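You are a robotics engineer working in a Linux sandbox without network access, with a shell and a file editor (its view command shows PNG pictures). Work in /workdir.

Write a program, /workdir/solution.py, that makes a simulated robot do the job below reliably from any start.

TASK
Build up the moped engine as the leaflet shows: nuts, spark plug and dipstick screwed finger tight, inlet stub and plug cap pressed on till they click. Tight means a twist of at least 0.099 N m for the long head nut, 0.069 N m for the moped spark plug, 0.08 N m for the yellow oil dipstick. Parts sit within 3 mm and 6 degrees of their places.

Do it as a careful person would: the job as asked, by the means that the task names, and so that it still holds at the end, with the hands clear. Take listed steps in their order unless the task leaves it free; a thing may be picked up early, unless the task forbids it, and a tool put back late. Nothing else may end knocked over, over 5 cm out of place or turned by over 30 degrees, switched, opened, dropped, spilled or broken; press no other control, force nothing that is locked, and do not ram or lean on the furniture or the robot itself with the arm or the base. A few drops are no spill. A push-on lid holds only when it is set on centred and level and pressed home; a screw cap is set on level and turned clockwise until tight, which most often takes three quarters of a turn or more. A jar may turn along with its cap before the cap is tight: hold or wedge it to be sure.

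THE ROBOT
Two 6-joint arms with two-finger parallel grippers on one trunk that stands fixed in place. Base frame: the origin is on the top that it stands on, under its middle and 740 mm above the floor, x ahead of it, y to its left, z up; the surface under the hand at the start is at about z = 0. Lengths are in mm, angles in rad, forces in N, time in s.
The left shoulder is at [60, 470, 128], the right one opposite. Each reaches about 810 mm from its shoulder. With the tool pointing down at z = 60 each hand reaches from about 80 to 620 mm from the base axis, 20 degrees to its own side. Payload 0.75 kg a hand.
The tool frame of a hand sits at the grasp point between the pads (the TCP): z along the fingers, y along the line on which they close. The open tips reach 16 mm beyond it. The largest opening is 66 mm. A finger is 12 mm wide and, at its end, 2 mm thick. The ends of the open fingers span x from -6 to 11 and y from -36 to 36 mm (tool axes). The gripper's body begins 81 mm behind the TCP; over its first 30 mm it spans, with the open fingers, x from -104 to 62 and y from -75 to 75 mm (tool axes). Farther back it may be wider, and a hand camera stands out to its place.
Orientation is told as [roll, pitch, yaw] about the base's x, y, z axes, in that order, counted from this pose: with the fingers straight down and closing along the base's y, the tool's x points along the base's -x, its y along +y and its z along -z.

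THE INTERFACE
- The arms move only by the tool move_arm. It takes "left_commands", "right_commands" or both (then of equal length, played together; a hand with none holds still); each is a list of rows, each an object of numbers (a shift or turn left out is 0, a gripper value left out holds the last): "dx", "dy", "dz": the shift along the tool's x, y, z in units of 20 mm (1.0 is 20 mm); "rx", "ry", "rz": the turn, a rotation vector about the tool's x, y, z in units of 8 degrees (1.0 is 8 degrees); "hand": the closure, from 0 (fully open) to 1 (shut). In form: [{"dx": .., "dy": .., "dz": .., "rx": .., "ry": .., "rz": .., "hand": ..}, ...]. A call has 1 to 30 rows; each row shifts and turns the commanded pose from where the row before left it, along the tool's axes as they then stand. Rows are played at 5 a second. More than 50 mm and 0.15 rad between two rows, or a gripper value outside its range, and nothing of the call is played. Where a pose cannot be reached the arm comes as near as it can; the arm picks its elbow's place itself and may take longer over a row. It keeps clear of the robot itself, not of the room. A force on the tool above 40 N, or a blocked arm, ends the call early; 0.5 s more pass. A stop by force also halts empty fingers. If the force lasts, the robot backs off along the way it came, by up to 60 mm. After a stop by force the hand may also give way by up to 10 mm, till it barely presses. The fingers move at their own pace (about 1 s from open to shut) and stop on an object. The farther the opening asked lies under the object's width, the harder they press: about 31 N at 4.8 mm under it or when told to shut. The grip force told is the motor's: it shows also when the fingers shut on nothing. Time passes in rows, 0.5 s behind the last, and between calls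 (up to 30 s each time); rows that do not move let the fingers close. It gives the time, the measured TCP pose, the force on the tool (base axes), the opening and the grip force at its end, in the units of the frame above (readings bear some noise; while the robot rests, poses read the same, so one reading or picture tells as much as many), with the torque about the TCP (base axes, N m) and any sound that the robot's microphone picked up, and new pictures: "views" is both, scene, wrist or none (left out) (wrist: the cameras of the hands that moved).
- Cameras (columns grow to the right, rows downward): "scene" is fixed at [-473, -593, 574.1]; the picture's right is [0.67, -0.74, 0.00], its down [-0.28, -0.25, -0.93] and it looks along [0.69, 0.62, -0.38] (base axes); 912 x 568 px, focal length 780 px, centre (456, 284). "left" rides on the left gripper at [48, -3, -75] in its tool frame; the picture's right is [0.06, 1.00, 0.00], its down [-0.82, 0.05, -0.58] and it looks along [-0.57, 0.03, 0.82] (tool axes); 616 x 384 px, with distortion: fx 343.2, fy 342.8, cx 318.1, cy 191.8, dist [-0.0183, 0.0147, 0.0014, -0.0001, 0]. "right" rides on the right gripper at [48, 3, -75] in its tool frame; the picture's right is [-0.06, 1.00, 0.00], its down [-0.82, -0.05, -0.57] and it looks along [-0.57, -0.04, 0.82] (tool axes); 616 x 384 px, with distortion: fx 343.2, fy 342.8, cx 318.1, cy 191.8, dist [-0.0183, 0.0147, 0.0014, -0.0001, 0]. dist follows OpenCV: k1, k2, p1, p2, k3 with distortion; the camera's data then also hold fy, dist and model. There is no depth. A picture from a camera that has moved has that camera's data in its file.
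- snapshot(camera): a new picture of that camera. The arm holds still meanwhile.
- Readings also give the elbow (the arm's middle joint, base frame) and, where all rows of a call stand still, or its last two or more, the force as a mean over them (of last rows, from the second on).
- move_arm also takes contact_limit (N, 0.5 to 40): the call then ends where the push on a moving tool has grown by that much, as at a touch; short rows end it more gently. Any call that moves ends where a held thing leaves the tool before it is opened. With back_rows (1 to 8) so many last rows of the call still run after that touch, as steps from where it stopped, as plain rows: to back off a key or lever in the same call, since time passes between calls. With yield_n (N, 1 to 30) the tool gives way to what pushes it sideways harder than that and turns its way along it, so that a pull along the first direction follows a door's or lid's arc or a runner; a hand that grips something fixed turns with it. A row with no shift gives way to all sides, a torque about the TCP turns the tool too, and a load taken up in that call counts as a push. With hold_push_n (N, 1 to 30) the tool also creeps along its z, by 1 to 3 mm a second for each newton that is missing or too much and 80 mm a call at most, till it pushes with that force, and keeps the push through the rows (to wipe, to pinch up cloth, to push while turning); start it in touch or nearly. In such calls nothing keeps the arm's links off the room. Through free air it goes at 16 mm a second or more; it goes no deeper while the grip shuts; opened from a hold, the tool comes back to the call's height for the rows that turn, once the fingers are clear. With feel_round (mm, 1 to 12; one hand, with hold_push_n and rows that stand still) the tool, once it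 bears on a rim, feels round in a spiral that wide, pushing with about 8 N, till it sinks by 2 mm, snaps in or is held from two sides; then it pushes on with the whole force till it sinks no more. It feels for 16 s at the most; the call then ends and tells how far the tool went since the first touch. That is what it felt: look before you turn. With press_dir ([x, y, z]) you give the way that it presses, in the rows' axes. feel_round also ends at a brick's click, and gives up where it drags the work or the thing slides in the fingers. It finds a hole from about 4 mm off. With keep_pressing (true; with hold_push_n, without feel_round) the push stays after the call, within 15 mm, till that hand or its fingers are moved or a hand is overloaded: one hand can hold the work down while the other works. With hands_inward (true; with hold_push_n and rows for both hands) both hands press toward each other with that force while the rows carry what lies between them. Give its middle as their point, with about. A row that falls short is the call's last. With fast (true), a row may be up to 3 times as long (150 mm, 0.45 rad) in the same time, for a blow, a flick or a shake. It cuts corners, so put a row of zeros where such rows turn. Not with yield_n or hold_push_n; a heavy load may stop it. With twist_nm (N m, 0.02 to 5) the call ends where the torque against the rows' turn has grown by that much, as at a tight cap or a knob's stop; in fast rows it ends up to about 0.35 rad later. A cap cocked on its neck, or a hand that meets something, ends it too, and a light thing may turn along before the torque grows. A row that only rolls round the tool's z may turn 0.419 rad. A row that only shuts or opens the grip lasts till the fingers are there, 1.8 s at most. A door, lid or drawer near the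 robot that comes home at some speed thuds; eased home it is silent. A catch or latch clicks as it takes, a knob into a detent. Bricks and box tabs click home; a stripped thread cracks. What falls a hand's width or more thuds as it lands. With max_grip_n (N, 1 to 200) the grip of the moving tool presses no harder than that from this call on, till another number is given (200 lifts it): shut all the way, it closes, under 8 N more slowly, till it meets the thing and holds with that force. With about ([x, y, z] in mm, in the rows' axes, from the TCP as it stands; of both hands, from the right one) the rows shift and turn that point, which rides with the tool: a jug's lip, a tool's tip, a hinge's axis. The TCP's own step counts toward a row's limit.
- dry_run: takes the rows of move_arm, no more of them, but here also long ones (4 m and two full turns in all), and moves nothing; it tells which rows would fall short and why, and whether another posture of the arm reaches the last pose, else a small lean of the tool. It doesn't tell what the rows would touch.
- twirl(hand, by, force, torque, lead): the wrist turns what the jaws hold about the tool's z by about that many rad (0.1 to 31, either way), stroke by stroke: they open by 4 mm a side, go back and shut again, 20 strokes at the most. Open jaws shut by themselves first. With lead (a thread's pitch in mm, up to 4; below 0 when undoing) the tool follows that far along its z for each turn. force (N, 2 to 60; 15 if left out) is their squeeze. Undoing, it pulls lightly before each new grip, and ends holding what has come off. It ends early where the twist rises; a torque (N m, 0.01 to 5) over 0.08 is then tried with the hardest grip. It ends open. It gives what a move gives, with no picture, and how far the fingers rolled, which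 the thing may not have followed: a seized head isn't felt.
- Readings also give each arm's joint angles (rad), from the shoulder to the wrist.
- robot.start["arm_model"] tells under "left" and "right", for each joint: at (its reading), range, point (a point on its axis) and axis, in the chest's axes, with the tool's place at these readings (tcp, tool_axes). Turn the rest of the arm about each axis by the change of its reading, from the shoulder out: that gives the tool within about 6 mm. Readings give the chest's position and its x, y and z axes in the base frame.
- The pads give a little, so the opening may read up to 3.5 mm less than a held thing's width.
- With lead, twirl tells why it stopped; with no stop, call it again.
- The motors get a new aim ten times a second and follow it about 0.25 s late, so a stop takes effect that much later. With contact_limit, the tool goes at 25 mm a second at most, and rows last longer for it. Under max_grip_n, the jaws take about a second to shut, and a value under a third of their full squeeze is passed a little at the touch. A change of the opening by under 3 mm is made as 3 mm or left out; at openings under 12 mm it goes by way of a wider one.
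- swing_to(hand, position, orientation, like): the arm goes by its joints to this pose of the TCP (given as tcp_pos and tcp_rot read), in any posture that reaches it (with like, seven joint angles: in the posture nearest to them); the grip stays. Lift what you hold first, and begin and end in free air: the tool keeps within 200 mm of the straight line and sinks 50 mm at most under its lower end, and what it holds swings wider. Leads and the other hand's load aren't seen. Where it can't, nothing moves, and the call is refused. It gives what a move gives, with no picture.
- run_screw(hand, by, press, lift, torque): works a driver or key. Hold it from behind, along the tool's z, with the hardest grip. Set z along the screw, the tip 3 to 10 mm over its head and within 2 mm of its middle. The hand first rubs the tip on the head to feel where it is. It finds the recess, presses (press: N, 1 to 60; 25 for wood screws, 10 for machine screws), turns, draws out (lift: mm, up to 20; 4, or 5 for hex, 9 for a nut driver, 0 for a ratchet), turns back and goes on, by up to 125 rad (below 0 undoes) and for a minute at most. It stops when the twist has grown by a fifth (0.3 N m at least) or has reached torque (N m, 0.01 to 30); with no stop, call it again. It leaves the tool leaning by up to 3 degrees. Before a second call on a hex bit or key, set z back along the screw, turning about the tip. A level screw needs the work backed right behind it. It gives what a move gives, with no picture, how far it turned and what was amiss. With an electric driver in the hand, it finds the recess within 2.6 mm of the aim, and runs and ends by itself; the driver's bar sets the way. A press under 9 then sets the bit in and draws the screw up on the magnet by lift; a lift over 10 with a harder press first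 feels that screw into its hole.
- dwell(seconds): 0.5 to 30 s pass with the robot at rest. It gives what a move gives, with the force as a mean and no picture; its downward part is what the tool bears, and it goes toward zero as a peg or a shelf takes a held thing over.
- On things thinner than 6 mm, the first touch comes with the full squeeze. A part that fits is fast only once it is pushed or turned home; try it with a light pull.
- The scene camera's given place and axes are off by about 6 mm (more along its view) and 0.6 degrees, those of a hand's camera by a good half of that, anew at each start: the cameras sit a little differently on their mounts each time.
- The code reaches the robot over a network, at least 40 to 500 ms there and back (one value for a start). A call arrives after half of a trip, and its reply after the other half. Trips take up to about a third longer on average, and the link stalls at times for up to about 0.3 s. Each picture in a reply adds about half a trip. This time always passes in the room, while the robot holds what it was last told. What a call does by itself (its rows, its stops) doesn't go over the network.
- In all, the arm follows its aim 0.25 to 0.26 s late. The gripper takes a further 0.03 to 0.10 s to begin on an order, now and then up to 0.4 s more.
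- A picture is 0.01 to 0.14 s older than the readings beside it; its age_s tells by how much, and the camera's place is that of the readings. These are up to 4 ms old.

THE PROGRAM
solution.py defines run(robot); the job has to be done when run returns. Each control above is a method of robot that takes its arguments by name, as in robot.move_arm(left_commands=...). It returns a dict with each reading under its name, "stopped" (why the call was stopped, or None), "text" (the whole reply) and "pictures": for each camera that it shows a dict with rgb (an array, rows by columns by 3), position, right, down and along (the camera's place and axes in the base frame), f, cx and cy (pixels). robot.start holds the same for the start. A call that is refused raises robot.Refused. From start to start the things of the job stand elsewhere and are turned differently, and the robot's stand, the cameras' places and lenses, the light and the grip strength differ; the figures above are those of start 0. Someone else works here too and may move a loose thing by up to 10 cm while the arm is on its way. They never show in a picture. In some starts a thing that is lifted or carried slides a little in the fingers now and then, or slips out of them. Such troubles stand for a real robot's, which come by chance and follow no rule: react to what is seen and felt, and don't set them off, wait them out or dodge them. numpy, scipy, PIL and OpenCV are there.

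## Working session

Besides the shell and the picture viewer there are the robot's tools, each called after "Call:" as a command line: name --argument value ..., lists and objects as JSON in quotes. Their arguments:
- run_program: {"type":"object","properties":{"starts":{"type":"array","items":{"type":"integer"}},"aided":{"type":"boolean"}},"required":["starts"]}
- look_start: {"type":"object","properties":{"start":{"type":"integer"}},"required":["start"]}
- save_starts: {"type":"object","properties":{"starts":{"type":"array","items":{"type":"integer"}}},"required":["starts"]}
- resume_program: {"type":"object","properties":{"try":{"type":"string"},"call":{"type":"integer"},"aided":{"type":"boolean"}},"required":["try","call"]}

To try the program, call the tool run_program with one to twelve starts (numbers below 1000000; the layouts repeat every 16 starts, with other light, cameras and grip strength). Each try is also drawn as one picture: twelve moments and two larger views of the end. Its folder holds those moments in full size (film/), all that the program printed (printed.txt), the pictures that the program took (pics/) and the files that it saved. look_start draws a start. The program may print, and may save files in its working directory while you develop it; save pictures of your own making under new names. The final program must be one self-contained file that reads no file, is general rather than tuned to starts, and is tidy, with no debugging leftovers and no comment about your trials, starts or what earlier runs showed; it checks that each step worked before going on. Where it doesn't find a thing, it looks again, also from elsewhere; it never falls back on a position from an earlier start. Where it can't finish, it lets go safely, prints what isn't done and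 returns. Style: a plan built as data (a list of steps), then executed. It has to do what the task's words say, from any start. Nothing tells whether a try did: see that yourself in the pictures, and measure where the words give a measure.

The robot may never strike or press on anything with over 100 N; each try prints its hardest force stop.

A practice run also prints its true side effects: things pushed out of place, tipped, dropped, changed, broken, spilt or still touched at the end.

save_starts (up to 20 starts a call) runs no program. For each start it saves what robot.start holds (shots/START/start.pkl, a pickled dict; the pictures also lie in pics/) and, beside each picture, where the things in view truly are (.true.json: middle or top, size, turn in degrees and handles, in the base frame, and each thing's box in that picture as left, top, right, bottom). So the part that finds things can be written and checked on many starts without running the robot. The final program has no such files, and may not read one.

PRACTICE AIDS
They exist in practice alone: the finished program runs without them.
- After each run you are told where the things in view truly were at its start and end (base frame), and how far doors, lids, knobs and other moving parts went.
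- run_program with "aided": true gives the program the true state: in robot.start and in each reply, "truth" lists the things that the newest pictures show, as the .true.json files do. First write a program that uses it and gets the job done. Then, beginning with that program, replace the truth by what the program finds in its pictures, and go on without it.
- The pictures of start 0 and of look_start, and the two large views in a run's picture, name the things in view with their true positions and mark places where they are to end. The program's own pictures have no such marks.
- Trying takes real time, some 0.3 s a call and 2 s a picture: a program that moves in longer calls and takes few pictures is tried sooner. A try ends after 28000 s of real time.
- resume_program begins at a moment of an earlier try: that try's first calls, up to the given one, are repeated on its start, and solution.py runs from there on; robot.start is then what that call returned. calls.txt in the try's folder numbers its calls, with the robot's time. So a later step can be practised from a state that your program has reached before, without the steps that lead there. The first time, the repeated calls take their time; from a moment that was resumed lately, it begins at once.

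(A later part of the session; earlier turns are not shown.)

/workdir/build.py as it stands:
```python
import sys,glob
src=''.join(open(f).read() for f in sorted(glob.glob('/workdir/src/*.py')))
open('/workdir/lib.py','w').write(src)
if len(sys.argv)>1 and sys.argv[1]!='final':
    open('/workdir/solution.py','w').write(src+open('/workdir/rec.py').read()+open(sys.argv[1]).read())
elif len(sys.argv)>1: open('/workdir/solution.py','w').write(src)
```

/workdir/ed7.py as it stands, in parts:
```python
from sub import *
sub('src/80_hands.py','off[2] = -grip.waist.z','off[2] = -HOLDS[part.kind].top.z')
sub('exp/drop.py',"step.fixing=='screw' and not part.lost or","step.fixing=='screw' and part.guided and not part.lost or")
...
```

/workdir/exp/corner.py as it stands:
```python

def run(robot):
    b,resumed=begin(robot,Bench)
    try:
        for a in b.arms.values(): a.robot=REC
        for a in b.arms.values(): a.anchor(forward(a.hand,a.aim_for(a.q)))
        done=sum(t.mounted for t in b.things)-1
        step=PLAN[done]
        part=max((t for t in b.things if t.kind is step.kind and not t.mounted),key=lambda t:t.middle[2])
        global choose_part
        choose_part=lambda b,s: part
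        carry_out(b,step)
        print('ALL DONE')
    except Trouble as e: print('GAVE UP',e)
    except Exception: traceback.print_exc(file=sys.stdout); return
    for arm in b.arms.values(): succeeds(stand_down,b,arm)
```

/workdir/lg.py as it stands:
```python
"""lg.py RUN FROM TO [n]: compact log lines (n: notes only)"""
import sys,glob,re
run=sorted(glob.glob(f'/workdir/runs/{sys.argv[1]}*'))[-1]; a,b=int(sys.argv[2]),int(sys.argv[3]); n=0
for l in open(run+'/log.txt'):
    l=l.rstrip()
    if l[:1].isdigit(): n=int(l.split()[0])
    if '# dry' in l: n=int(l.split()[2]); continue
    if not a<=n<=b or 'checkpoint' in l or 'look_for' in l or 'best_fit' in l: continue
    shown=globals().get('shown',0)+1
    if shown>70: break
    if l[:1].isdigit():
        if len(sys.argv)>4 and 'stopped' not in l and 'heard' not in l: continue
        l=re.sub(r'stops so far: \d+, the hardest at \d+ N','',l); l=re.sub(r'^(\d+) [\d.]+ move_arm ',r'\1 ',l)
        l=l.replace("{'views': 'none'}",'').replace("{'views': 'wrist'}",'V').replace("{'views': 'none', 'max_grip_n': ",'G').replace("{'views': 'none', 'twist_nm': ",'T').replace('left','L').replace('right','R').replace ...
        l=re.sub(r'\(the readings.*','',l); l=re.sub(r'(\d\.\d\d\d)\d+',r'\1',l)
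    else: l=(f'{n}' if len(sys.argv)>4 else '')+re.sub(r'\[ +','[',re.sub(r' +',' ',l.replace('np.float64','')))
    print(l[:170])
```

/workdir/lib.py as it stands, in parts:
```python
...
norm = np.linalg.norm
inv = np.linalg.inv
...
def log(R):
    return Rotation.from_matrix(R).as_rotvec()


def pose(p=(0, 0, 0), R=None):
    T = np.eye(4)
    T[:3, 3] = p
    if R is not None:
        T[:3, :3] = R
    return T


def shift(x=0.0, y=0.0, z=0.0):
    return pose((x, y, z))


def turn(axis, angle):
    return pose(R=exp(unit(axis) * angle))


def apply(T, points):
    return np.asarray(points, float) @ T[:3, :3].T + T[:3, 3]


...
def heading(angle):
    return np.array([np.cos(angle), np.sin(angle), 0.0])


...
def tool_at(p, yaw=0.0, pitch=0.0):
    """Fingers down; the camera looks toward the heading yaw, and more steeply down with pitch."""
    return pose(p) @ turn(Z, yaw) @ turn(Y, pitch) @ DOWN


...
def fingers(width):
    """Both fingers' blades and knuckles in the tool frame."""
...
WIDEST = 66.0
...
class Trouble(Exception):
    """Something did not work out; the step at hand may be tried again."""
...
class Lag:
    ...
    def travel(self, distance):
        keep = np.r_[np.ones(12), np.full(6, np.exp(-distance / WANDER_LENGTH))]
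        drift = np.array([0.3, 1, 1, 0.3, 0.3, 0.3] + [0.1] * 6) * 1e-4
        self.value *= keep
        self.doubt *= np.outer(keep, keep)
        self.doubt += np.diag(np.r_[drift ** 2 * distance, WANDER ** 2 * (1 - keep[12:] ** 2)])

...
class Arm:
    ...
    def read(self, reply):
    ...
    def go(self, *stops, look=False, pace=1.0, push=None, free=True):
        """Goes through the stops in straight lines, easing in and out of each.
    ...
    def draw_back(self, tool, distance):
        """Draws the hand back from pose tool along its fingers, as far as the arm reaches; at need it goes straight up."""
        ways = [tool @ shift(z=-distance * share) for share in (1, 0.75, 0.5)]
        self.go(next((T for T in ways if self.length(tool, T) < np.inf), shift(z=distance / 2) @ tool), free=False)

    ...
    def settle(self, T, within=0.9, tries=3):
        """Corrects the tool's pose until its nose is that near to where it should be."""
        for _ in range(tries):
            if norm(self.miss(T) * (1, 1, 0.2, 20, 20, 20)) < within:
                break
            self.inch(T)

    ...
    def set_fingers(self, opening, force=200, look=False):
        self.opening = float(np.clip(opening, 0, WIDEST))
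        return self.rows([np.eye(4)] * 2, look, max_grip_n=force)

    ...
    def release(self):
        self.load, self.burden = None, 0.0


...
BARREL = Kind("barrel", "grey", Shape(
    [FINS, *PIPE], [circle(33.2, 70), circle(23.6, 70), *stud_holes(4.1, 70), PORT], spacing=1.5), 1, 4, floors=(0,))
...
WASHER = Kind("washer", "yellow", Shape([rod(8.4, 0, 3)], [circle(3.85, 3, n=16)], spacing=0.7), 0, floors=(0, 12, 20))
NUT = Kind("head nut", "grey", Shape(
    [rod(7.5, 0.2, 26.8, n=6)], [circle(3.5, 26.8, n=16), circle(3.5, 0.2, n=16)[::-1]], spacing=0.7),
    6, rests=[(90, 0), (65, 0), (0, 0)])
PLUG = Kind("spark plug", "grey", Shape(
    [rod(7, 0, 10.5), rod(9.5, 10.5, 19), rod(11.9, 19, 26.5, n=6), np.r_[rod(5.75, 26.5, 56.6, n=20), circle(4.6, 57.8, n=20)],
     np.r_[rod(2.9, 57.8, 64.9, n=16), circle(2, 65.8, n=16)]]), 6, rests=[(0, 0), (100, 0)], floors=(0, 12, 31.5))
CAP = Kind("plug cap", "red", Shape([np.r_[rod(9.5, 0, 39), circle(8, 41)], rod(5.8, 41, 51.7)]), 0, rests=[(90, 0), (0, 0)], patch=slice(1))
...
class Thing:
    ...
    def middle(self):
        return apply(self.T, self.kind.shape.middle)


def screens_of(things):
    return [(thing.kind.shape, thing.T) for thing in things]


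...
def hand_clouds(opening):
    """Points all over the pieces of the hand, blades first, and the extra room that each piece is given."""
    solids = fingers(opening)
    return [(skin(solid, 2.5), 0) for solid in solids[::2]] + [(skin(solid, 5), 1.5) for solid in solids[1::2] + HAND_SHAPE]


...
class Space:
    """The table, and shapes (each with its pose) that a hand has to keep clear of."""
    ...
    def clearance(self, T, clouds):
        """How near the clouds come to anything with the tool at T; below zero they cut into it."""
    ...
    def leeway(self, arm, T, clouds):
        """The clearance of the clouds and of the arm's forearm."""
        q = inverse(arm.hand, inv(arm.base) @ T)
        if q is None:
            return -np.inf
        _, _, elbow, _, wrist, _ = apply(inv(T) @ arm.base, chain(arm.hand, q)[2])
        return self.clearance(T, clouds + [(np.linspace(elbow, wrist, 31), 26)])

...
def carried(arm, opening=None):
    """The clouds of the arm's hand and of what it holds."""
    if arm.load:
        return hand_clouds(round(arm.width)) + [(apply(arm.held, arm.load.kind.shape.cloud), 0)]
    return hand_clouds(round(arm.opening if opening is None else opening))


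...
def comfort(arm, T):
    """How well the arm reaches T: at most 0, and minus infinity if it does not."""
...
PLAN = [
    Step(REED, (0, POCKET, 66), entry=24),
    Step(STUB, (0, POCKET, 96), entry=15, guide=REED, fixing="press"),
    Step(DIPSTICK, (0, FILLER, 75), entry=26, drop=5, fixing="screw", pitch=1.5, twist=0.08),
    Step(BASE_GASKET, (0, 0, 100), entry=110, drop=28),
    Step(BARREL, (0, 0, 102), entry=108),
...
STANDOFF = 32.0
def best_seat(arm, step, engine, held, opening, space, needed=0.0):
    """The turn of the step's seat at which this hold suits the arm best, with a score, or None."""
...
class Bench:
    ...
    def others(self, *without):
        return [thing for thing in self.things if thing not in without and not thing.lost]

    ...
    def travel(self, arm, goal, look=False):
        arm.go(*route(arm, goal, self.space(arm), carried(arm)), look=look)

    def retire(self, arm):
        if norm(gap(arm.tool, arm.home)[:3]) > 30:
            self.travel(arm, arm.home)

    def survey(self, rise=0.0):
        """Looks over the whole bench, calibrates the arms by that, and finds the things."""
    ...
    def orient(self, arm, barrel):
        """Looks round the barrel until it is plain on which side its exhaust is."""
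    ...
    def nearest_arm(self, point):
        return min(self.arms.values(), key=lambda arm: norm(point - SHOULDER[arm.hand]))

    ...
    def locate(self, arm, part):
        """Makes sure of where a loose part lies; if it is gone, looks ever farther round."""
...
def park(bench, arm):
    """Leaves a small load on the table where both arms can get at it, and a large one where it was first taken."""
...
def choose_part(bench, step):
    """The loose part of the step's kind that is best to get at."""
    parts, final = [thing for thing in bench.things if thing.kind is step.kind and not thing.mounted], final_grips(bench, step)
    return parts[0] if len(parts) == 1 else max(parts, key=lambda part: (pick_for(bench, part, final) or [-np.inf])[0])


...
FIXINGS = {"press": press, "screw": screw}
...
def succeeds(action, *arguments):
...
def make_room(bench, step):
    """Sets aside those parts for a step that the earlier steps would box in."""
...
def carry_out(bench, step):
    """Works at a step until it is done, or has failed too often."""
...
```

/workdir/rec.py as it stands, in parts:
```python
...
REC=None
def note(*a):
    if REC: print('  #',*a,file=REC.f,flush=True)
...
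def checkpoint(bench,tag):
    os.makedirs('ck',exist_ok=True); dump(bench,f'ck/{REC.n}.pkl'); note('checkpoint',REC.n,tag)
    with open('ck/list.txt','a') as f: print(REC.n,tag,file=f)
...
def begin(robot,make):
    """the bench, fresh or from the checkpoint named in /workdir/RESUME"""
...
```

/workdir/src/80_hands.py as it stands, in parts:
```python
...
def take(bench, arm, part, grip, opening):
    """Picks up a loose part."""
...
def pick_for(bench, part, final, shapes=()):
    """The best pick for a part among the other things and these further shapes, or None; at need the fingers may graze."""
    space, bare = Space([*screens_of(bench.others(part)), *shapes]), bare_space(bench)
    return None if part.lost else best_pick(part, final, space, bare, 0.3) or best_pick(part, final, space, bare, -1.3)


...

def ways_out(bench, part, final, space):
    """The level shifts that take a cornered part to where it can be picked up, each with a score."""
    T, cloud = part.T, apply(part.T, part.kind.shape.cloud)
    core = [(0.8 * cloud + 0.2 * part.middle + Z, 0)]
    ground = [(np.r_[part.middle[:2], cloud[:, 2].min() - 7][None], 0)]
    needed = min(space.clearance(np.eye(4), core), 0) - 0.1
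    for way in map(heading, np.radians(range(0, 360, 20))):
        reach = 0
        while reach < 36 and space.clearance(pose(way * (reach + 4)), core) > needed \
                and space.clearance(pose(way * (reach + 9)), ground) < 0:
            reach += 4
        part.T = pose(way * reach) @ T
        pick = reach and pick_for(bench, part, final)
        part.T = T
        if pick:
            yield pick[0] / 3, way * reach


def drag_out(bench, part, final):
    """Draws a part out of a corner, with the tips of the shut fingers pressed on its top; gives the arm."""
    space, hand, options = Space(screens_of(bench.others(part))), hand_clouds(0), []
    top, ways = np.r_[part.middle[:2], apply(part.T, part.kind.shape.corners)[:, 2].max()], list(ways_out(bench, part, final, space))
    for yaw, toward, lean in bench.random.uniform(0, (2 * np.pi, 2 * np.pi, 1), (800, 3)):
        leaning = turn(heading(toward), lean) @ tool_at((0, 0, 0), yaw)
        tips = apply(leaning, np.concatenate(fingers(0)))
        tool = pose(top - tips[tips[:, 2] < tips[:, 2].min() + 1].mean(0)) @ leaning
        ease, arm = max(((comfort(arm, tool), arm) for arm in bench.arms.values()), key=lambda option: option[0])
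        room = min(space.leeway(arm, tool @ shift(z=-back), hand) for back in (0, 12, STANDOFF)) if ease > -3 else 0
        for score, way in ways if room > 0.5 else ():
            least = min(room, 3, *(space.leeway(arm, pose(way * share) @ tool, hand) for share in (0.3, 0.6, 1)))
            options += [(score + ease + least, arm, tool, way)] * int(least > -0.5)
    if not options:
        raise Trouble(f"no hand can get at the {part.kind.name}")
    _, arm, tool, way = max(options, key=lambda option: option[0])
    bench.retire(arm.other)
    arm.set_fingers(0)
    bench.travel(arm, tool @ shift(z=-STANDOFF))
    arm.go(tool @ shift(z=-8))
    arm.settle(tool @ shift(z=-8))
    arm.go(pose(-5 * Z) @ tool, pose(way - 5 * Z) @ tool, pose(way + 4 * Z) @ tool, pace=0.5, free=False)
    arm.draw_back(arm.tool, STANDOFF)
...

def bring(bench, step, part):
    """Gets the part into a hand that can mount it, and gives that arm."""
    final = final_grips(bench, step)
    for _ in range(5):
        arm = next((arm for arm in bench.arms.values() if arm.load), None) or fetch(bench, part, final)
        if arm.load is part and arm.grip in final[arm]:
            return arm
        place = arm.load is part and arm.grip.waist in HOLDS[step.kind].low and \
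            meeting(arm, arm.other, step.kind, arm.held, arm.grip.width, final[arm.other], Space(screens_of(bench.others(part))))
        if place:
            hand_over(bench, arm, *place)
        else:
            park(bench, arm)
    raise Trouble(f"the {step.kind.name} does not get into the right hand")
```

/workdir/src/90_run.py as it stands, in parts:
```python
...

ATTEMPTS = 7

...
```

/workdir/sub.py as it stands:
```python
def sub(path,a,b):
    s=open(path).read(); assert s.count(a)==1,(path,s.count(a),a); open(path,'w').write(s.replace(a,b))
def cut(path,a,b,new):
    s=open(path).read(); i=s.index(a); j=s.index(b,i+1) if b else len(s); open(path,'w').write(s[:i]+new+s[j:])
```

```bash
cd /workdir && python3 lg.py 046_start49 600 770 | cut -c1-190 | grep -v "pick washer.*None" | head -190
```

```text
600 1322.0 swing_to L 0 {'hand': 'L' 'like': [1.051 0.326 0.0 0.887 0.148 1.724 2.611]} [270.0 44.2 303.8] [1.7 -3.4 2.3] [0.03 0.01 0.01] 9.9 0.3
601 1322.9 swing_to R 0 {'hand': 'R' 'like': [0.339 -0.454 0.0 1.801 -0.093 1.81 0.36]} [264.0 -416.8 294.1] [-1.4 -1.6 -2.8] [0.02 0.0 0.05] 26.9 0.0
603 L 17 V [229.0 24.0 210.3] [0.3 0.5 0.2] [-0.02 0.05 0.01] 9.9 0.0
605 L 17 V [269.1 44.8 302.2] [0.2 -0.3 -1.7] [-0.03 0.0 -0.02] 9.9 0.1
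 # sight washer 2 34 [277. 54. 94.] -> [([277.0, 55.0, 93.0], 0)] 0s
 # pick washer [258. 48. 93.] ((-9.3), 'left', 'z', -3, 'd', 4, 'open', 25, 'tilt', 32) 0.3s
606 L 2 G200} [269.0 45.9 306.4] [-0.7 1.3 -2.6] [-0.05 -0.05 -0.01] 0.0 21.6
608 L 30  [234.8 33.5 243.5] [0.0 -1.2 1.8] [0.04 -0.01 0.04] 0.0 22.0
609 L 30  [219.1 30.5 135.7] [-0.2 -4.8 -0.6] [0.08 0.03 0.02] 0.0 21.9
610 L 3  [236.4 37.1 119.2] [-0.9 -0.2 0.6] [0.03 0.02 0.01] 0.0 21.8
611 L 4  [254.9 43.3 104.7] [-0.1 -1.2 1.0] [0.02 0.04 0.05] 0.0 21.9
612 L 13  [241.3 41.1 100.1] [0.1 0.0 -2.4] [-0.07 -0.03 -0.03] 0.0 22.4
613 L 4  [217.4 34.3 119.2] [-0.7 0.5 -2.5] [-0.04 -0.01 0.0] 0.0 22.0
615 L 25 V [255.5 19.0 162.8] [1.7 -3.7 0.2] [0.06 0.0 -0.01] 0.0 22.2
617 L 30  [244.1 25.8 197.9] [1.1 -5.7 1.4] [-0.05 0.0 -0.01] 0.0 21.8
618 L 14 V [241.1 27.8 153.3] [0.4 -0.4 0.4] [-0.03 -0.04 0.01] 0.0 21.9
 # sight washer 2 34 [258. 48. 93.] -> [([260.0, 51.0, 92.0], 0)] 0s
 # pick washer [260. 51. 92.] ((-10.4), 'left', 'z', -3, 'd', 4, 'open', 22, 'tilt', 44) 0.5s
619 L 2 G200} [240.8 27.8 153.1] [0.2 -1.0 0.4] [-0.01 -0.01 0.0] 22.1 0.0
621 L 30  [233.2 19.2 149.4] [-0.3 2.3 0.8] [-0.07 0.01 0.01] 22.1 0.1
622 L 19 V [232.0 20.2 117.9] [-0.1 -0.8 0.4] [0.01 0.02 0.03] 22.1 0.0
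623 L 4  [241.3 30.8 101.7] [1.1 -6.4 -1.8] [0.05 0.02 -0.03] 22.1 0.1
624 L 2  [239.8 30.9 102.3] [0.0 -0.3 -1.6] [0.03 -0.01 -0.03] 22.1 0.0
625 L 2  [241.1 29.4 106.3] [-0.7 1.2 -1.6] [-0.01 0.05 -0.05] 22.1 0.0
626 L 3  [243.8 34.0 99.4] [-1.1 -8.3 3.8] [0.16 0.05 0.04] 21.9 0.1
627 L 2 G200} [245.9 34.7 99.1] [-0.9 -4.6 1.9] [0.02 -0.03 -0.01] 14.6 28.4
628 L 7 V [246.8 35.6 129.4] [-0.3 0.8 -1.8] [-0.07 0.03 0.02] 0.0 21.9 stopped in row 6 (L hand): the held thing L the tool; the commanded pose is now the measured one s
629 1403.0 swing_to L 0 {'hand': 'L' 'like': [1.391 0.672 0.0 1.04 -0.581 1.81 -1.025]} [246.4 35.2 129.0] [-1.2 -1.7 -0.8] [0.03 -0.06 0.02] 0.0 22.4
 # bring TROUBLE the washer slipped out of the fingers
 # Trouble: the washer slipped out of the fingers.
630 L 2 G200} [245.9 35.2 128.9] [0.6 -1.5 -0.9] [0.06 -0.01 0.04] 9.9 0.0
631 L 5  [230.5 21.1 155.4] [-0.5 6.1 -0.5] [-0.08 0.0 0.02] 9.9 0.0
633 L 16 V [247.0 62.1 263.4] [1.8 -5.8 2.4] [0.03 -0.02 0.06] 9.9 0.2
635 L 30 V [245.8 81.8 264.6] [0.7 -3.3 1.3] [-0.02 -0.04 -0.04] 9.9 0.1
 # sits False [0. 0. 0.] True
637 L 16 V [201.9 113.6 302.6] [-0.8 4.0 -2.1] [-0.01 -0.04 0.05] 9.9 0.0
639 L 26 V [320.2 140.5 328.7] [-2.1 3.0 -3.2] [0.01 -0.03 0.03] 9.9 0.1
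641 L 30  [280.8 327.6 297.6] [2.8 -1.4 1.0] [0.02 -0.03 -0.04] 9.9 0.0
642 L 11  [270.2 388.6 288.3] [2.1 -0.4 1.3] [0.05 0.01 -0.03] 9.9 0.1
644 R 19 V [244.2 -26.6 283.9] [-2.3 -5.1 -4.0] [0.05 0.01 -0.01] 26.9 0.1
646 R 16 V [310.1 -36.5 224.1] [0.3 1.0 1.8] [-0.06 -0.01 -0.04] 26.9 0.1
 # sight washer 4 130 [265. 83. 197.] -> [([267.0, 52.0, 93.0], 0)] 2s
648 R 27  [268.0 -413.4 294.9] [0.7 0.3 1.1] [0.04 -0.03 0.07] 26.9 0.0
650 L 28 V [259.2 28.4 161.2] [0.4 -0.7 0.9] [0.03 0.02 -0.02] 9.9 0.0
652 L 28 V [214.0 47.1 204.4] [1.3 -4.0 1.9] [0.04 0.04 0.06] 9.9 0.1
654 L 10 V [218.5 24.6 207.7] [-1.2 5.7 -1.4] [0.0 0.0 -0.06] 9.9 0.0
 # sight washer 3 34 [267. 52. 93.] -> [([267.0, 51.0, 93.0], 0), ([267.0, 51.0, 93.0], 0)] 1s
 # Trouble: the washer does not sit on its seat.
656 L 21 V [256.6 26.3 156.0] [2.8 -5.0 1.2] [0.0 0.01 -0.04] 9.9 0.2
658 L 26 V [213.2 45.5 209.8] [0.9 0.2 1.2] [0.03 -0.01 0.03] 9.9 0.0
 # sight washer 2 34 [267. 51. 93.] -> [([267.0, 52.0, 93.0], 0)] 0s
```

```bash
cd /workdir && python3 - <<'EOF'
import re
L=open('runs/046_start49/log.txt').read().split('\n')
import subprocess
EOF
python3 lg.py 046_start49 658 770 | cut -c1-170 | grep -v "pick washer.*None" | grep -v "^[0-9]* [LR] [0-9]* V" | head -110
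```

```text
 # sight washer 2 34 [267. 51. 93.] -> [([267.0, 52.0, 93.0], 0)] 0s
 # pick washer [260. 54. 93.] ((-17.4), 'right', 'z', -3, 'd', 4, 'open', 22, 'tilt', 44) 0.5s
 # pick washer [259. 52. 93.] ((-10.6), 'left', 'z', -3, 'd', 4, 'open', 22, 'tilt', 44) 0.5s
 # pick washer [260. 49. 93.] ((-10.2), 'left', 'z', -3, 'd', 4, 'open', 25, 'tilt', 44) 0.3s
 # pick washer [258. 44. 93.] ((-8.9), 'left', 'z', -3, 'd', 4, 'open', 25, 'tilt', 32) 0.3s
 # pick washer [257. 34. 93.] ((-8.4), 'right', 'z', -3, 'd', 4, 'open', 25, 'tilt', 20) 0.3s
 # pick washer [266. 48. 93.] ((-11.3), 'left', 'z', -3, 'd', 4, 'open', 22, 'tilt', 44) 0.5s
659 L 2 G200} [213.6 46.0 207.1] [0.1 -0.6 0.9] [0.03 0.01 -0.02] 0.0 22.2
661 L 29  [235.2 24.1 122.3] [-0.1 6.1 -0.8] [0.0 0.02 -0.01] 0.0 21.7
662 L 4  [248.4 35.6 102.3] [1.3 -6.3 -1.1] [0.07 -0.03 0.0] 0.0 22.3
663 L 2  [248.8 35.0 105.1] [-0.9 -1.5 -1.1] [-0.01 0.0 -0.01] 0.0 22.0
664 L 14  [245.7 22.0 104.6] [-0.6 1.3 -1.8] [-0.08 0.01 0.0] 0.0 21.3
665 L 5  [228.5 8.1 128.0] [-0.6 6.8 -1.2] [-0.05 0.01 0.05] 0.0 22.0
669 L 30  [235.9 21.3 197.5] [1.9 -5.5 0.9] [0.0 -0.01 -0.02] 0.0 21.8
 # sight washer 2 34 [257. 34. 93.] -> [([261.0, 36.0, 92.0], 0)] 0s
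 # pick washer [261. 36. 92.] ((-9.2), 'left', 'z', -3, 'd', 4, 'open', 25, 'tilt', 32) 0.3s
671 L 2 G200} [234.9 18.8 157.7] [0.3 -2.3 1.9] [0.06 -0.01 -0.06] 25.0 0.1
673 L 30  [230.1 13.3 149.0] [0.0 -0.2 1.2] [-0.04 0.04 0.03] 25.0 0.1
675 L 3  [242.3 20.3 108.9] [1.6 -5.0 0.6] [0.04 0.02 -0.02] 25.0 0.0
676 L 2  [241.3 20.2 108.7] [1.1 -1.9 -0.8] [-0.03 0.01 -0.02] 25.0 0.1
677 L 2  [239.9 17.7 110.0] [-0.1 -2.6 -0.3] [0.02 -0.02 0.04] 25.0 0.1
678 L 2  [239.5 20.3 110.6] [0.1 -2.5 -0.9] [-0.07 0.03 -0.01] 25.0 0.0
679 L 3  [242.0 20.5 103.2] [-2.9 1.4 8.9] [0.01 -0.02 -0.09] 24.3 0.0
680 L 2 G200} [241.4 19.0 103.9] [-2.9 -1.8 9.0] [0.03 -0.04 0.0] 0.0 19.8
681 L 2 G200} [239.4 21.6 103.1] [-4.9 4.8 11.2] [0.02 -0.04 0.03] 23.7 0.0
682 L 4  [232.3 13.4 126.3] [-0.5 5.0 -1.1] [-0.02 0.02 0.01] 25.0 0.1
 # bring TROUBLE the fingers missed the washer
 # Trouble: the fingers missed the washer.
 # pick washer [260. 36. 92.] ((-9.2), 'right', 'z', -3, 'd', 4, 'open', 25, 'tilt', 32) 0.3s
684 L 30  [262.4 312.2 289.4] [2.9 -2.5 1.2] [0.0 0.01 -0.01] 25.0 0.0
685 L 8  [271.1 389.1 289.7] [1.3 -0.9 1.2] [-0.01 -0.06 0.0] 25.0 0.1
 # sight washer 2 34 [260. 36. 92.] -> [([265.0, 36.0, 92.0], 0)] 0s
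 # pick washer [265. 36. 92.] ((-11.5), 'right', 'z', -3, 'd', 4, 'open', 25, 'tilt', 44) 0.3s
690 R 2 G200} [285.1 -7.1 200.7] [-1.1 -3.1 -1.3] [-0.02 0.07 0.0] 23.8 0.0
693 R 3  [251.6 34.7 123.3] [0.1 0.8 2.1] [-0.02 -0.01 0.0] 23.8 0.1
694 R 3  [255.1 37.5 117.5] [-4.1 -4.6 5.4] [-0.13 0.03 -0.12] 24.3 1.4
695 R 4  [240.5 32.7 134.2] [0.3 0.7 -2.0] [-0.01 -0.04 0.0] 23.8 0.1
 # bring TROUBLE the fingers missed the washer
 # Trouble: the fingers missed the washer.
 # pick washer [265. 36. 92.] ((-12.4), 'left', 'z', -3, 'd', 4, 'open', 25, 'tilt', 44) 0.3s
697 R 30  [269.0 -312.1 256.0] [2.2 2.1 1.6] [0.02 -0.07 0.05] 23.8 0.1
698 R 10  [267.7 -411.6 293.8] [-1.0 -0.3 -2.1] [0.03 -0.03 0.08] 23.8 0.0
702 L 30  [245.1 4.9 201.2] [-2.1 7.5 -1.6] [-0.04 0.04 -0.06] 25.0 0.0
 # sight washer 2 34 [265. 36. 92.] -> [([265.0, 35.0, 93.0], 0)] 0s
 # pick washer [265. 35. 93.] ((-11.2), 'left', 'z', -3, 'd', 4, 'open', 25, 'tilt', 44) 0.3s
704 L 2 G200} [249.2 14.2 152.3] [1.8 -5.8 2.0] [0.05 -0.04 -0.01] 25.0 0.1
707 L 3  [244.4 27.6 108.6] [-0.6 -0.3 2.1] [0.07 0.04 0.03] 25.0 0.1
708 L 2  [243.8 29.3 107.4] [0.6 1.2 0.6] [-0.05 0.07 0.0] 25.0 0.1
709 L 3  [246.7 27.0 104.6] [-4.5 1.5 9.5] [0.1 0.0 0.08] 24.0 0.1
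710 L 4  [229.5 28.8 123.5] [-0.4 -1.1 0.0] [0.0 -0.02 0.01] 25.0 0.0
 # bring TROUBLE the fingers missed the washer
```

```bash
cd /workdir && cat > ed_tmp.py <<'EOF'
from sub import *
p='src/80_hands.py'
cut(p,'def ways_out(','def bring(','''def ways_out(bench, part, final, space):
    """Level shifts over what a part lies on, each with the score of picking it up at its end."""
    T, cloud, ways = part.T, apply(part.T, part.kind.shape.cloud), []
    core = [(0.8 * cloud + 0.2 * part.middle + Z, 0)]
    ground = [(np.r_[part.middle[:2], cloud[:, 2].min() - 7][None], 0)]
    needed = min(space.clearance(np.eye(4), core), 0) - 0.1
    for way in map(heading, np.radians(range(0, 360, 15))):
        reach = 0
        while reach < 60 and space.clearance(pose(way * (reach + 4)), core) > needed \\
                and space.clearance(pose(way * (reach + 9)), ground) < 0:
            reach += 4
        for distance in range(reach, 7, -16):
            part.T = pose(way * distance) @ T
            pick = pick_for(bench, part, final)
            ways += [(pick[0] - distance / 50, way * distance)] if pick else []
    part.T = T
    return ways


def drag_out(bench, part, final, least):
    """Draws a cornered part to where a pick scores at least so much, with the tips of the shut fingers pressed on its top.

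    Tells whether there was such a way.
    """
    space, hand, options = Space(screens_of(bench.others(part))), hand_clouds(0), []
    ways = sorted((way for way in ways_out(bench, part, final, space) if way[0] > least), key=lambda way: -way[0])[:12]
    top = np.r_[part.middle[:2], apply(part.T, part.kind.shape.corners)[:, 2].max()]
    for yaw, toward, lean in bench.random.uniform(0, (2 * np.pi, 2 * np.pi, 1), (800 * bool(ways), 3)):
        leaning = turn(heading(toward), lean) @ tool_at((0, 0, 0), yaw)
        tips = apply(leaning, np.concatenate(fingers(0)))
        tool = pose(top - tips[tips[:, 2] < tips[:, 2].min() + 1].mean(0)) @ leaning
        ease, arm = max(((comfort(arm, tool), arm) for arm in bench.arms.values()), key=lambda option: option[0])
        room = min(space.leeway(arm, tool @ shift(z=-back), hand) for back in (0, 12, STANDOFF)) if ease > -3 else 0
        for score, way in ways if room > 0.5 else ():
            tightest = min(room, 3, *(space.leeway(arm, pose(way * share) @ tool, hand) for share in (0.25, 0.5, 0.75, 1)))
            options += [(score / 2 + ease + tightest, arm, tool, way)] if tightest > -0.5 else []
    if options:
        _, arm, tool, way = max(options, key=lambda option: option[0])
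        bench.retire(arm.other)
        arm.set_fingers(0)
        bench.travel(arm, tool @ shift(z=-STANDOFF))
        arm.go(tool @ shift(z=-8))
        arm.settle(tool @ shift(z=-8))
        arm.go(pose(-5 * Z) @ tool, pose(way - 5 * Z) @ tool, pose(way + 4 * Z) @ tool, pace=0.5, free=False)
        arm.draw_back(arm.tool, STANDOFF)
        arm.set_fingers(30 * (bench.space(arm).clearance(arm.tool, hand_clouds(30)) > 3))
        part.T = pose(way) @ part.T
        bench.locate(arm, part)
    return bool(options)


def fetch(bench, part, final):
    """Finds a loose part and picks it up; gives the arm that has it."""
    pick = pick_for(bench, part, final)
    arm = pick[1] if pick else bench.nearest_arm(part.middle)
    bench.locate(arm, part)
    if part.kind is BARREL:
        bench.orient(arm, part)
    for drags_left in (2, 1, 0):
        pick = pick_for(bench, part, final)
        cornered = part.kind.small and (pick is None or part.kind.flat and not pick[2].upright)
        if not (drags_left and cornered and drag_out(bench, part, final, pick[0] + 1 if pick else -np.inf)):
            break
    if pick is None:
        raise Trouble(f"no hand can get at the {part.kind.name}")
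    _, arm, grip, opening, part.T = pick
    take(bench, arm, part, grip, opening)
    return arm


''')
sub(p,"        arm.set_fingers(30 * (bench.space(arm).clearance(arm.tool, hand_clouds(30)) > 3))\n","")
sub('src/90_run.py','ATTEMPTS = 7','ATTEMPTS = 10')
EOF
python3 ed_tmp.py && python3 build.py && python3 build.py exp/corner.py && sed -n '/^def pick_for/,/^def ways_out/p' src/80_hands.py
```

```text
def pick_for(bench, part, final, shapes=()):
    """The best pick for a part among the other things and these further shapes, or None; at need the fingers may graze."""
    space, bare = Space([*screens_of(bench.others(part)), *shapes]), bare_space(bench)
    return None if part.lost else best_pick(part, final, space, bare, 0.3) or best_pick(part, final, space, bare, -1.3)


def choose_part(bench, step):
    """The loose part of the step's kind that is best to get at."""
    parts, final = [thing for thing in bench.things if thing.kind is step.kind and not thing.mounted], final_grips(bench, step)
    return parts[0] if len(parts) == 1 else max(parts, key=lambda part: (pick_for(bench, part, final) or [-np.inf])[0])


def ways_out(bench, part, final, space):
```

Call:
resume_program --try "044_start49" --call 599

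```text
start 49: the program ran to its end; ended at 1622 s after 132 calls; force stops 0; side effects: none; picture: runs/047_start49/film.png
truly, at the start (base frame, mm): green base gasket middle [349.0, 432.0, 25.0], turned -84.0 degrees; cylinder barrel middle [150.0, 224.0, 35.0], turned 47.0 degrees; copper head gasket middle [458.0, 443.0, 25.0], turned -84.0 degrees; cylinder head middle [324.0, 265.0, 18.0], turned -65.0 degrees; thick head washer middle [225.0, -152.0, 22.0], turned -90.0 degrees; thick head washer middle [225.0, -192.0, 22.0], turned -90.0 degrees; thick head washer middle [225.0, -232.0, 22.0], turned -90.0 degrees; thick head washer middle [225.0, -272.0, 22.0], turned -90.0 degrees; reed valve block middle [134.0, -90.0, 23.0], turned 28.0 degrees; long head nut middle [146.0, 121.0, 7.0], turned 104.0 degrees; long head nut middle [125.0, 57.0, 7.0], turned 137.0 degrees; long head nut middle [315.0, -317.0, 19.0], turned 85.0 degrees; long head nut middle [154.0, -13.0, 7.0], turned -129.0 degrees; black inlet stub middle [172.0, -244.0, 16.0], turned -81.0 degrees; yellow oil dipstick middle [406.0, -79.0, 24.0], turned -9.0 degrees; moped spark plug middle [381.0, -240.0, 64.0], turned -90.0 degrees
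truly, at the end (base frame, mm): cylinder barrel middle [295.0, 115.0, 137.0], turned -90.0 degrees; cylinder head middle [294.0, 105.0, 191.0], turned -90.0 degrees; thick head washer middle [323.0, 77.0, 197.0], turned -157.0 degrees; thick head washer middle [225.0, -192.0, 22.0], turned -90.0 degrees; thick head washer middle [267.0, 133.0, 197.0], turned -156.0 degrees; thick head washer middle [267.0, 77.0, 197.0], turned 126.0 degrees; reed valve block middle [295.0, 21.0, 89.0], turned 92.0 degrees; long head nut middle [146.0, 121.0, 7.0], turned 104.0 degrees; long head nut middle [125.0, 57.0, 7.0], turned 137.0 degrees; long head nut middle [315.0, -317.0, 19.0], turned 87.0 degrees; long head nut middle [154.0, -13.0, 7.0], turned -129.0 degrees; black inlet stub middle [295.0, 21.0, 112.0], turned 121.0 degrees; yellow oil dipstick middle [295.0, -41.0, 100.0], turned -116.0 degrees; moped spark plug middle [381.0, -240.0, 64.0], turned -90.0 degrees; red plug cap middle [400.0, -115.0, 10.0], turned -107.0 degrees; brass float middle [302.0, -445.0, 38.0], turned -90.0 degrees
[651] Trouble: the washer sits askew in the fingers.
[680] Trouble: the washer slipped out of the fingers.
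washer@728 ALL DONE
```

```bash
cd /workdir && python3 lg.py 047_start49 600 730 | cut -c1-170 | grep -v "pick washer.*None" | grep -v "^[0-9]* [LR] [0-9]* V" | awk '/# pick/{p=$0;next} {if(p){print p;p=""};print}' | head -120
```

```text
600 1322.0 swing_to L 0 {'hand': 'L' 'like': [1.051 0.326 0.0 0.887 0.148 1.724 2.611]} [270.1 44.0 301.5] [2.2 -4.4 2.5] [0.03 0.01 0.02] 9.9 0.3
601 1322.9 swing_to R 0 {'hand': 'R' 'like': [0.339 -0.454 0.0 1.801 -0.093 1.81 0.36]} [264.0 -416.8 294.0] [-0.9 -0.8 -2.6] [0.01 -0.04 0.02] 26.9 0.0
 # sight washer 2 34 [277. 54. 94.] -> [([277.0, 55.0, 93.0], 0)] 0s
 # pick washer [260. 45. 93.] ((-9.0), 'left', 'z', -3, 'd', 4, 'open', 25, 'tilt', 32) 0.2s
606 L 2 G200} [269.1 44.4 305.4] [1.9 -3.0 0.8] [0.0 -0.02 -0.05] 0.0 21.6
608 L 30  [235.1 32.7 242.0] [0.0 -1.1 1.6] [0.04 -0.01 0.04] 0.0 22.0
609 L 30  [219.4 30.5 137.9] [-0.2 -3.7 -0.2] [0.08 0.03 0.02] 0.0 21.9
610 L 3  [236.8 36.7 118.8] [-0.1 0.3 0.9] [0.01 0.05 -0.02] 0.0 21.8
611 L 4  [253.9 42.6 104.1] [0.4 -0.4 1.6] [0.04 0.02 0.0] 0.0 21.7
612 L 13  [242.4 37.4 100.8] [0.9 0.8 -1.1] [-0.05 -0.03 -0.02] 0.0 21.5
613 L 4  [218.2 30.2 119.9] [0.1 0.3 -1.8] [-0.09 -0.01 -0.03] 0.0 22.1
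617 L 30  [244.2 24.0 193.3] [-2.0 5.3 -1.5] [-0.08 0.0 -0.03] 0.0 21.7
 # sight washer 2 34 [260. 45. 93.] -> [([261.0, 48.0, 93.0], 0)] 0s
 # pick washer [265. 41. 93.] ((-9.7), 'left', 'z', -3, 'd', 4, 'open', 22, 'tilt', 32) 0.4s
620 L 17  [271.9 388.4 289.3] [1.7 -1.3 2.0] [0.0 -0.02 0.05] 0.0 21.8
621 R 2 G200} [264.2 -415.5 296.4] [0.0 0.3 -0.4] [-0.01 0.04 -0.02] 0.0 22.1
623 R 16  [256.9 30.0 148.0] [-1.0 -4.0 -1.1] [-0.01 0.0 -0.05] 0.0 22.0
624 R 4  [262.8 42.0 123.6] [-1.4 -3.8 0.1] [-0.1 0.01 0.02] 0.0 21.9
625 R 2  [263.5 38.6 121.4] [-1.9 -3.9 -0.6] [0.06 -0.02 0.04] 0.0 22.0
626 R 2  [262.5 39.9 121.6] [-1.6 -4.0 0.4] [-0.07 -0.02 -0.07] 0.0 22.0
627 R 16  [262.2 1.1 119.3] [0.3 0.6 -2.5] [0.05 -0.05 -0.02] 0.0 21.3
628 R 4  [255.3 -11.0 148.5] [0.9 3.0 0.2] [0.07 0.01 -0.03] 0.0 21.8
 # sight washer 2 34 [261. 4. 93.] -> [([259.0, 11.0, 92.0], 0)] 0s
 # pick washer [259. 11. 92.] ((-2.5), 'left', 'z', -3, 'd', 4, 'open', 29, 'tilt', 0) 0.0s
634 R 30  [267.1 -404.6 292.2] [0.3 0.2 -1.7] [-0.02 -0.02 0.04] 0.0 22.3
635 R 3  [267.8 -413.2 294.8] [-0.1 0.5 -1.7] [0.03 -0.02 0.03] 0.0 22.1
636 L 2 G200} [270.6 389.2 287.9] [1.3 -0.8 1.4] [0.01 0.01 0.03] 29.0 0.1
638 L 30  [247.6 1.3 240.8] [1.6 -5.9 1.8] [0.02 0.0 0.05] 29.0 0.1
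640 L 4  [249.7 -4.3 120.7] [-0.3 0.4 0.9] [0.07 -0.02 0.03] 29.0 0.1
641 L 3  [250.3 -4.7 111.8] [-0.5 1.8 11.9] [0.05 -0.1 0.03] 28.2 0.0
642 L 2 G200} [246.8 -5.8 111.8] [-2.0 1.3 8.9] [0.08 -0.02 0.12] 15.8 27.9
 # held moved [0.2 0.1 -0.2] [0. -0.2 -0. ] off plan [3.1 0.1 4.5] [0. -0.2 -0. ] q0.70
 # fit line_up moved [0.1 -0.1 0. ] [0. -0. 0.] q0.52 n260
 # held moved [0.7 -0.1 0. ] [-0. -0. 0.] off plan [3.8 0.1 4.5] [0. -0.2 0. ] q0.69
```

```bash
cd /workdir && python3 lg.py 047_start49 650 730 | cut -c1-170 | grep -v "pick washer.*None" | head -100
```

```text
651 L 14 V [259.3 64.6 238.9] [2.1 -5.4 2.0] [0.02 0.03 0.02] 14.7 28.6
 # held moved [0.7 -0.1 0. ] [-0. -0. 0.] off plan [3.8 0.1 4.5] [0. -0.2 0. ] q0.69
 # enter TROUBLE the washer sits askew in the fingers
 # Trouble: the washer sits askew in the fingers.
652 R 2 G200} [267.9 -414.0 299.0] [1.5 0.7 0.8] [0.01 0.03 0.05] 9.9 0.0
653 snapshot {'camera': 'L'}
 # held moved [-0. 0. -0.] [0. -0. -0.] off plan [3.8 0.1 4.5] [0. -0.2 -0. ] q0.68
655 R 19 V [184.0 -76.2 263.6] [0.5 -2.7 -0.5] [0.01 0.04 -0.07] 9.9 0.1
657 R 22 V [356.5 -84.5 253.7] [-3.6 -2.5 -3.0] [0.0 -0.02 -0.04] 9.9 0.0
659 R 28  [267.5 -412.9 296.6] [2.0 0.8 1.8] [0.04 -0.07 0.05] 9.9 0.2
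 # witness NOTHING
661 L 30  [111.8 -104.6 50.0] [0.4 -1.3 1.4] [0.03 0.02 0.04] 14.7 28.5
662 L 6 V [112.0 -103.7 35.6] [-0.3 -1.7 1.9] [0.06 0.03 0.02] 14.7 28.1
 # held moved [-0.1 -0. 0.1] [-0. 0.2 0. ] off plan [3.6 0.1 4.6] [0. 0. 0.] q0.73
663 L 4  [112.0 -104.1 23.3] [0.0 -1.2 1.7] [-0.01 -0.01 0.0] 14.7 28.1
664 L 2 G200} [112.0 -103.4 21.4] [-0.7 1.7 0.4] [-0.05 -0.03 -0.04] 26.9 0.1
665 L 4  [111.9 -101.0 54.2] [0.4 -1.3 -0.6] [-0.03 -0.02 0.01] 26.9 0.1
 # pick washer [127. -96. 1.] ((-2.8), 'left', 'z', -3, 'd', 4, 'open', 29, 'tilt', 0) 0.0s
667 L 9 V [102.2 -97.5 69.1] [0.4 -7.1 0.6] [0.0 0.04 0.03] 26.9 0.0
669 L 30 V [123.8 -91.4 74.9] [0.5 -6.3 -0.2] [0.07 0.04 -0.01] 26.9 0.0
 # sight washer 2 34 [127. -96. 1.] -> [([127.0, -96.0, 1.0], 0), ([127.0, -96.0, 1.0], 0)] 0s
 # pick washer [127. -96. 1.] ((-2.8), 'left', 'z', -3, 'd', 4, 'open', 29, 'tilt', 0) 0.0s
670 L 2 G200} [123.9 -91.3 75.0] [0.8 -5.1 -0.1] [0.03 -0.02 -0.06] 29.8 0.1
672 L 20 V [120.7 -106.8 53.7] [-1.6 7.1 -1.8] [-0.02 0.01 -0.04] 29.8 0.1
673 L 4  [120.2 -107.2 32.9] [0.9 -1.3 1.7] [0.04 -0.02 0.03] 29.8 0.0
674 L 2  [121.4 -106.1 30.8] [-0.9 2.5 1.3] [-0.07 -0.02 0.02] 29.8 0.0
675 L 3  [121.8 -107.0 20.9] [0.0 -4.2 8.9] [0.31 0.06 0.01] 30.2 1.6
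676 L 2 G200} [121.9 -106.6 20.9] [-0.1 1.6 6.2] [0.05 0.01 -0.03] 14.9 27.8
677 L 7 V [121.7 -106.2 50.7] [0.6 0.0 -1.8] [-0.03 -0.04 -0.06] 14.9 27.8
 # held moved [0. -0.1 0.1] [0. 0. -0.] off plan [0.3 -0.1 3.1] [0. 0.2 -0. ] q0.60
679 L 18 V [149.1 -61.3 213.1] [0.9 -4.7 2.1] [0.08 -0.01 -0.01] 0.0 21.5 stopped in row 9 (L hand): the held thing L the tool; the commanded pose is now the measured one
680 1512.8 swing_to L 0 {'hand': 'L' 'like': [1.382 0.531 0.0 0.867 0.058 1.543 0.962]} [149.5 -61.8 211.6] [0.6 -5.3 0.9] [0.03 -0.01 0.02] 0.0 21.2
 # Trouble: the washer slipped out of the fingers.
681 L 2 G200} [149.6 -61.6 210.2] [0.9 -5.3 2.4] [0.07 -0.03 0.01] 9.9 0.0
683 L 18 V [172.4 104.9 232.1] [0.7 -3.5 -0.2] [0.05 0.0 0.03] 9.9 0.0
685 L 22  [273.5 386.6 286.0] [-1.6 0.9 -2.2] [-0.02 -0.05 -0.02] 9.9 0.1
687 R 19 V [67.5 -118.4 206.9] [-0.3 -2.9 -1.5] [-0.08 -0.01 -0.04] 9.9 0.1
689 R 23 V [169.0 -6.8 221.0] [-1.5 -5.9 -1.5] [0.04 -0.04 0.01] 9.9 0.0
691 R 28 V [213.3 -215.7 208.7] [0.7 2.6 1.9] [-0.02 0.02 -0.07] 9.9 0.1
 # sight washer 4 130 [155. -54. 192.] -> [([131.0, -72.0, 1.0], 0)] 2s
693 R 11 V [133.6 -81.2 61.1] [0.2 -2.6 0.2] [-0.03 0.01 0.04] 9.9 0.0
695 R 21 V [142.6 -84.7 58.6] [-1.1 -2.2 0.1] [0.01 0.06 -0.04] 9.9 0.1
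697 R 16 V [145.5 -74.9 63.9] [-1.9 -4.1 -0.1] [0.05 0.0 -0.07] 9.9 0.0
 # sight washer 3 34 [131. -72. 1.] -> [([131.0, -72.0, 1.0], 0), ([131.0, -72.0, 1.0], 0)] 1s
 # pick washer [131. -72. 1.] ((-2.1), 'left', 'z', -3, 'd', 4, 'open', 29, 'tilt', 0) 0.0s
699 R 30  [252.9 -368.8 264.3] [-0.4 0.1 -1.5] [0.05 -0.02 0.03] 9.9 0.0
700 R 8  [269.8 -412.7 292.2] [-1.1 -1.0 -1.3] [-0.01 -0.03 0.09] 9.9 0.1
701 L 2 G200} [275.7 386.9 288.2] [2.0 -0.7 1.4] [0.05 0.01 -0.06] 29.0 0.0
703 L 27 V [123.2 -85.3 47.6] [0.0 -0.3 -0.4] [0.03 0.04 0.07] 29.0 0.0
704 L 3  [124.4 -87.0 28.9] [0.0 -0.3 0.5] [0.02 -0.03 -0.02] 29.0 0.0
705 L 2  [124.3 -85.9 26.9] [0.1 -1.4 1.3] [0.04 -0.03 0.05] 29.0 0.0
706 L 2  [123.3 -87.2 33.4] [-0.9 5.4 0.4] [0.06 0.0 0.05] 29.0 0.1
707 L 3  [123.8 -88.4 20.8] [-0.4 0.0 7.6] [0.17 0.12 0.0] 29.0 0.1
708 L 2 G200} [118.7 -89.9 20.9] [-1.0 -2.4 8.9] [0.17 0.1 0.02] 15.7 28.0
709 L 7 V [119.3 -89.9 53.0] [-1.0 -0.1 -2.1] [-0.02 -0.03 0.03] 15.7 27.9
 # held moved [-0. 0.1 0.2] [0.1 0.2 -0. ] off plan [2.8 0.1 3.2] [0.1 0.9 -0. ] q0.68
711 L 17 V [261.1 57.0 262.7] [-1.2 0.1 -2.1] [0.0 0.03 -0.01] 15.7 27.8
713 L 11 V [219.5 55.0 258.0] [2.2 -4.4 1.9] [0.01 0.03 -0.03] 15.7 28.1
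715 L 18 V [301.1 55.9 259.4] [-2.8 4.1 -3.1] [0.0 -0.02 0.06] 15.7 27.7
 # fit line_up moved [0.3 -0.7 0.2] [0. 0. 0.] q0.57 n268
717 L 14 V [261.8 65.1 237.5] [2.7 -3.7 1.3] [0.04 0.04 -0.04] 15.7 28.6
 # held moved [0.1 -0. -0.1] [-0. -0.3 -0. ] off plan [2.9 0.1 3.1] [0. 0.6 -0. ] q0.70
718 L 2  [261.3 65.6 234.1] [0.3 -0.8 -0.1] [-0.03 -0.02 -0.02] 15.7 28.3
719 L 2  [259.2 64.7 232.7] [2.6 -3.1 1.3] [0.02 0.02 -0.06] 15.7 28.2
720 L 7 V [260.1 65.2 221.2] [1.9 -1.4 1.8] [0.07 0.06 0.01] 15.7 28.1
 # held moved [-0.2 0.1 0.1] [-0. 0.3 0. ] off plan [2.7 0.2 3.2] [0. 1. 0.] q0.59
 # entered [0.2 -0.7 -8.8]
721 L 4  [259.5 65.4 216.3] [2.4 -4.2 0.6] [0.05 0.0 0.02] 15.7 28.0
722 L 2  [259.7 65.3 216.3] [1.5 -0.6 0.0] [0.06 0.01 0.03] 15.7 27.9
```

```bash
cd /workdir && cat > exp/drop2.py <<'EOF'

STATE={'drop':False}
_rng=np.random.default_rng(int(os.getcwd().split('start')[-1])+int(os.path.basename(os.getcwd())[:3]))
class Done(Exception): pass
_line_up=line_up
def line_up(bench,arm,step):
    if step.kind not in (WASHER,NUT,PLUG,CAP): return _line_up(bench,arm,step)
    if not STATE['drop']:
        park(bench,arm); raise Done
    bench.retire(arm.other)
    found=best_seat(arm,step,bench.engine,arm.held,min(arm.width+10,WIDEST),bench.space(arm))
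    if found is None: park(bench,arm); raise Trouble('no seat')
    hover=found[1]@shift(z=step.entry)@inv(arm.held); space=bench.space(arm)
    for _ in range(200):
        T=shift(*_rng.uniform((-35,-55,16),(45,35,45)))@hover@turn(Z,_rng.uniform(-1.2,1.2))
        if comfort(arm,T)>-2 and space.leeway(arm,T,carried(arm))>8: break
    bench.travel(arm,T)
    part=arm.load; arm.release(); arm.set_fingers(arm.width+10); part.lost=True; STATE['drop']=False; REC.since=REC.n
    note('DROP',part.kind.name,part.middle.round()); _print(f'<{part.kind.name[-3:]}{REC.n}',end=' '); checkpoint(bench,'dropped '+part.kind.name)
    raise Trouble('dropped')
FIXINGS['screw']=lambda *a: True
_sits2=sits
def sits(b,step,part): return step.fixing=='screw' and part.guided and not part.lost or _sits2(b,step,part)
_print2=print
def print(*a,**k):
    if a and (a[0]=='Trouble: dropped.' or 'does not sit' in str(a[0])): note(*a); return
    _print2(*a,**k)
_drag=drag_out
def drag_out(b,part,*a):
    r=_drag(b,part,*a); _print('DRAG' if r else 'nodrag',end=' '); note('drag',r); return r
def run(robot):
    global ATTEMPTS
    b,resumed=begin(robot,Bench)
    try:
        if not resumed:
            b.survey(); checkpoint(b,'survey')
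            for step in {step.kind: step for step in reversed(PLAN[1:]) if step.kind.small}.values(): make_room(b,step)
        done=sum(t.mounted for t in b.things)-1
        for step in PLAN[done:7]: carry_out(b,step)
        ATTEMPTS=6
        for kind in (WASHER,NUT,WASHER,NUT,WASHER,NUT,CAP,PLUG):
            steps=[s for s in PLAN if s.kind is kind and not any(t.kind in(WASHER,NUT) and t.mounted and norm((t.middle-apply(b.engine.T,s.seat[:3,3]))[:2])<12 for t in b.things)]
            step=steps[_rng.integers(len(steps))]; STATE['drop']=True; REC.since=REC.n
            part=choose_part(b,step)
            try: carry_out(b,step)
            except Done: _print('ok>',end=' '); part.seat=None
            except Trouble as e:
                _print(f'\nFAILED {step.kind.name} {REC.n}')
                for arm in b.arms.values(): succeeds(stand_down,b,arm)
                part.mounted=True
        print('END')
    except Trouble as e: print('GAVE UP',e)
    except Exception: traceback.print_exc(file=sys.stdout); return
    for arm in b.arms.values(): succeeds(stand_down,b,arm)
EOF
python3 build.py exp/drop2.py; rm -f RESUME; df -h . | tail -1; du -sh runs/0[0-3]* 2>/dev/null | sort -h | tail -3
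```

```text
/dev/vda        252G   45G   37G  55% /
2.5G	runs/039_start30
2.8G	runs/039_start29
3.1G	runs/039_start26
```

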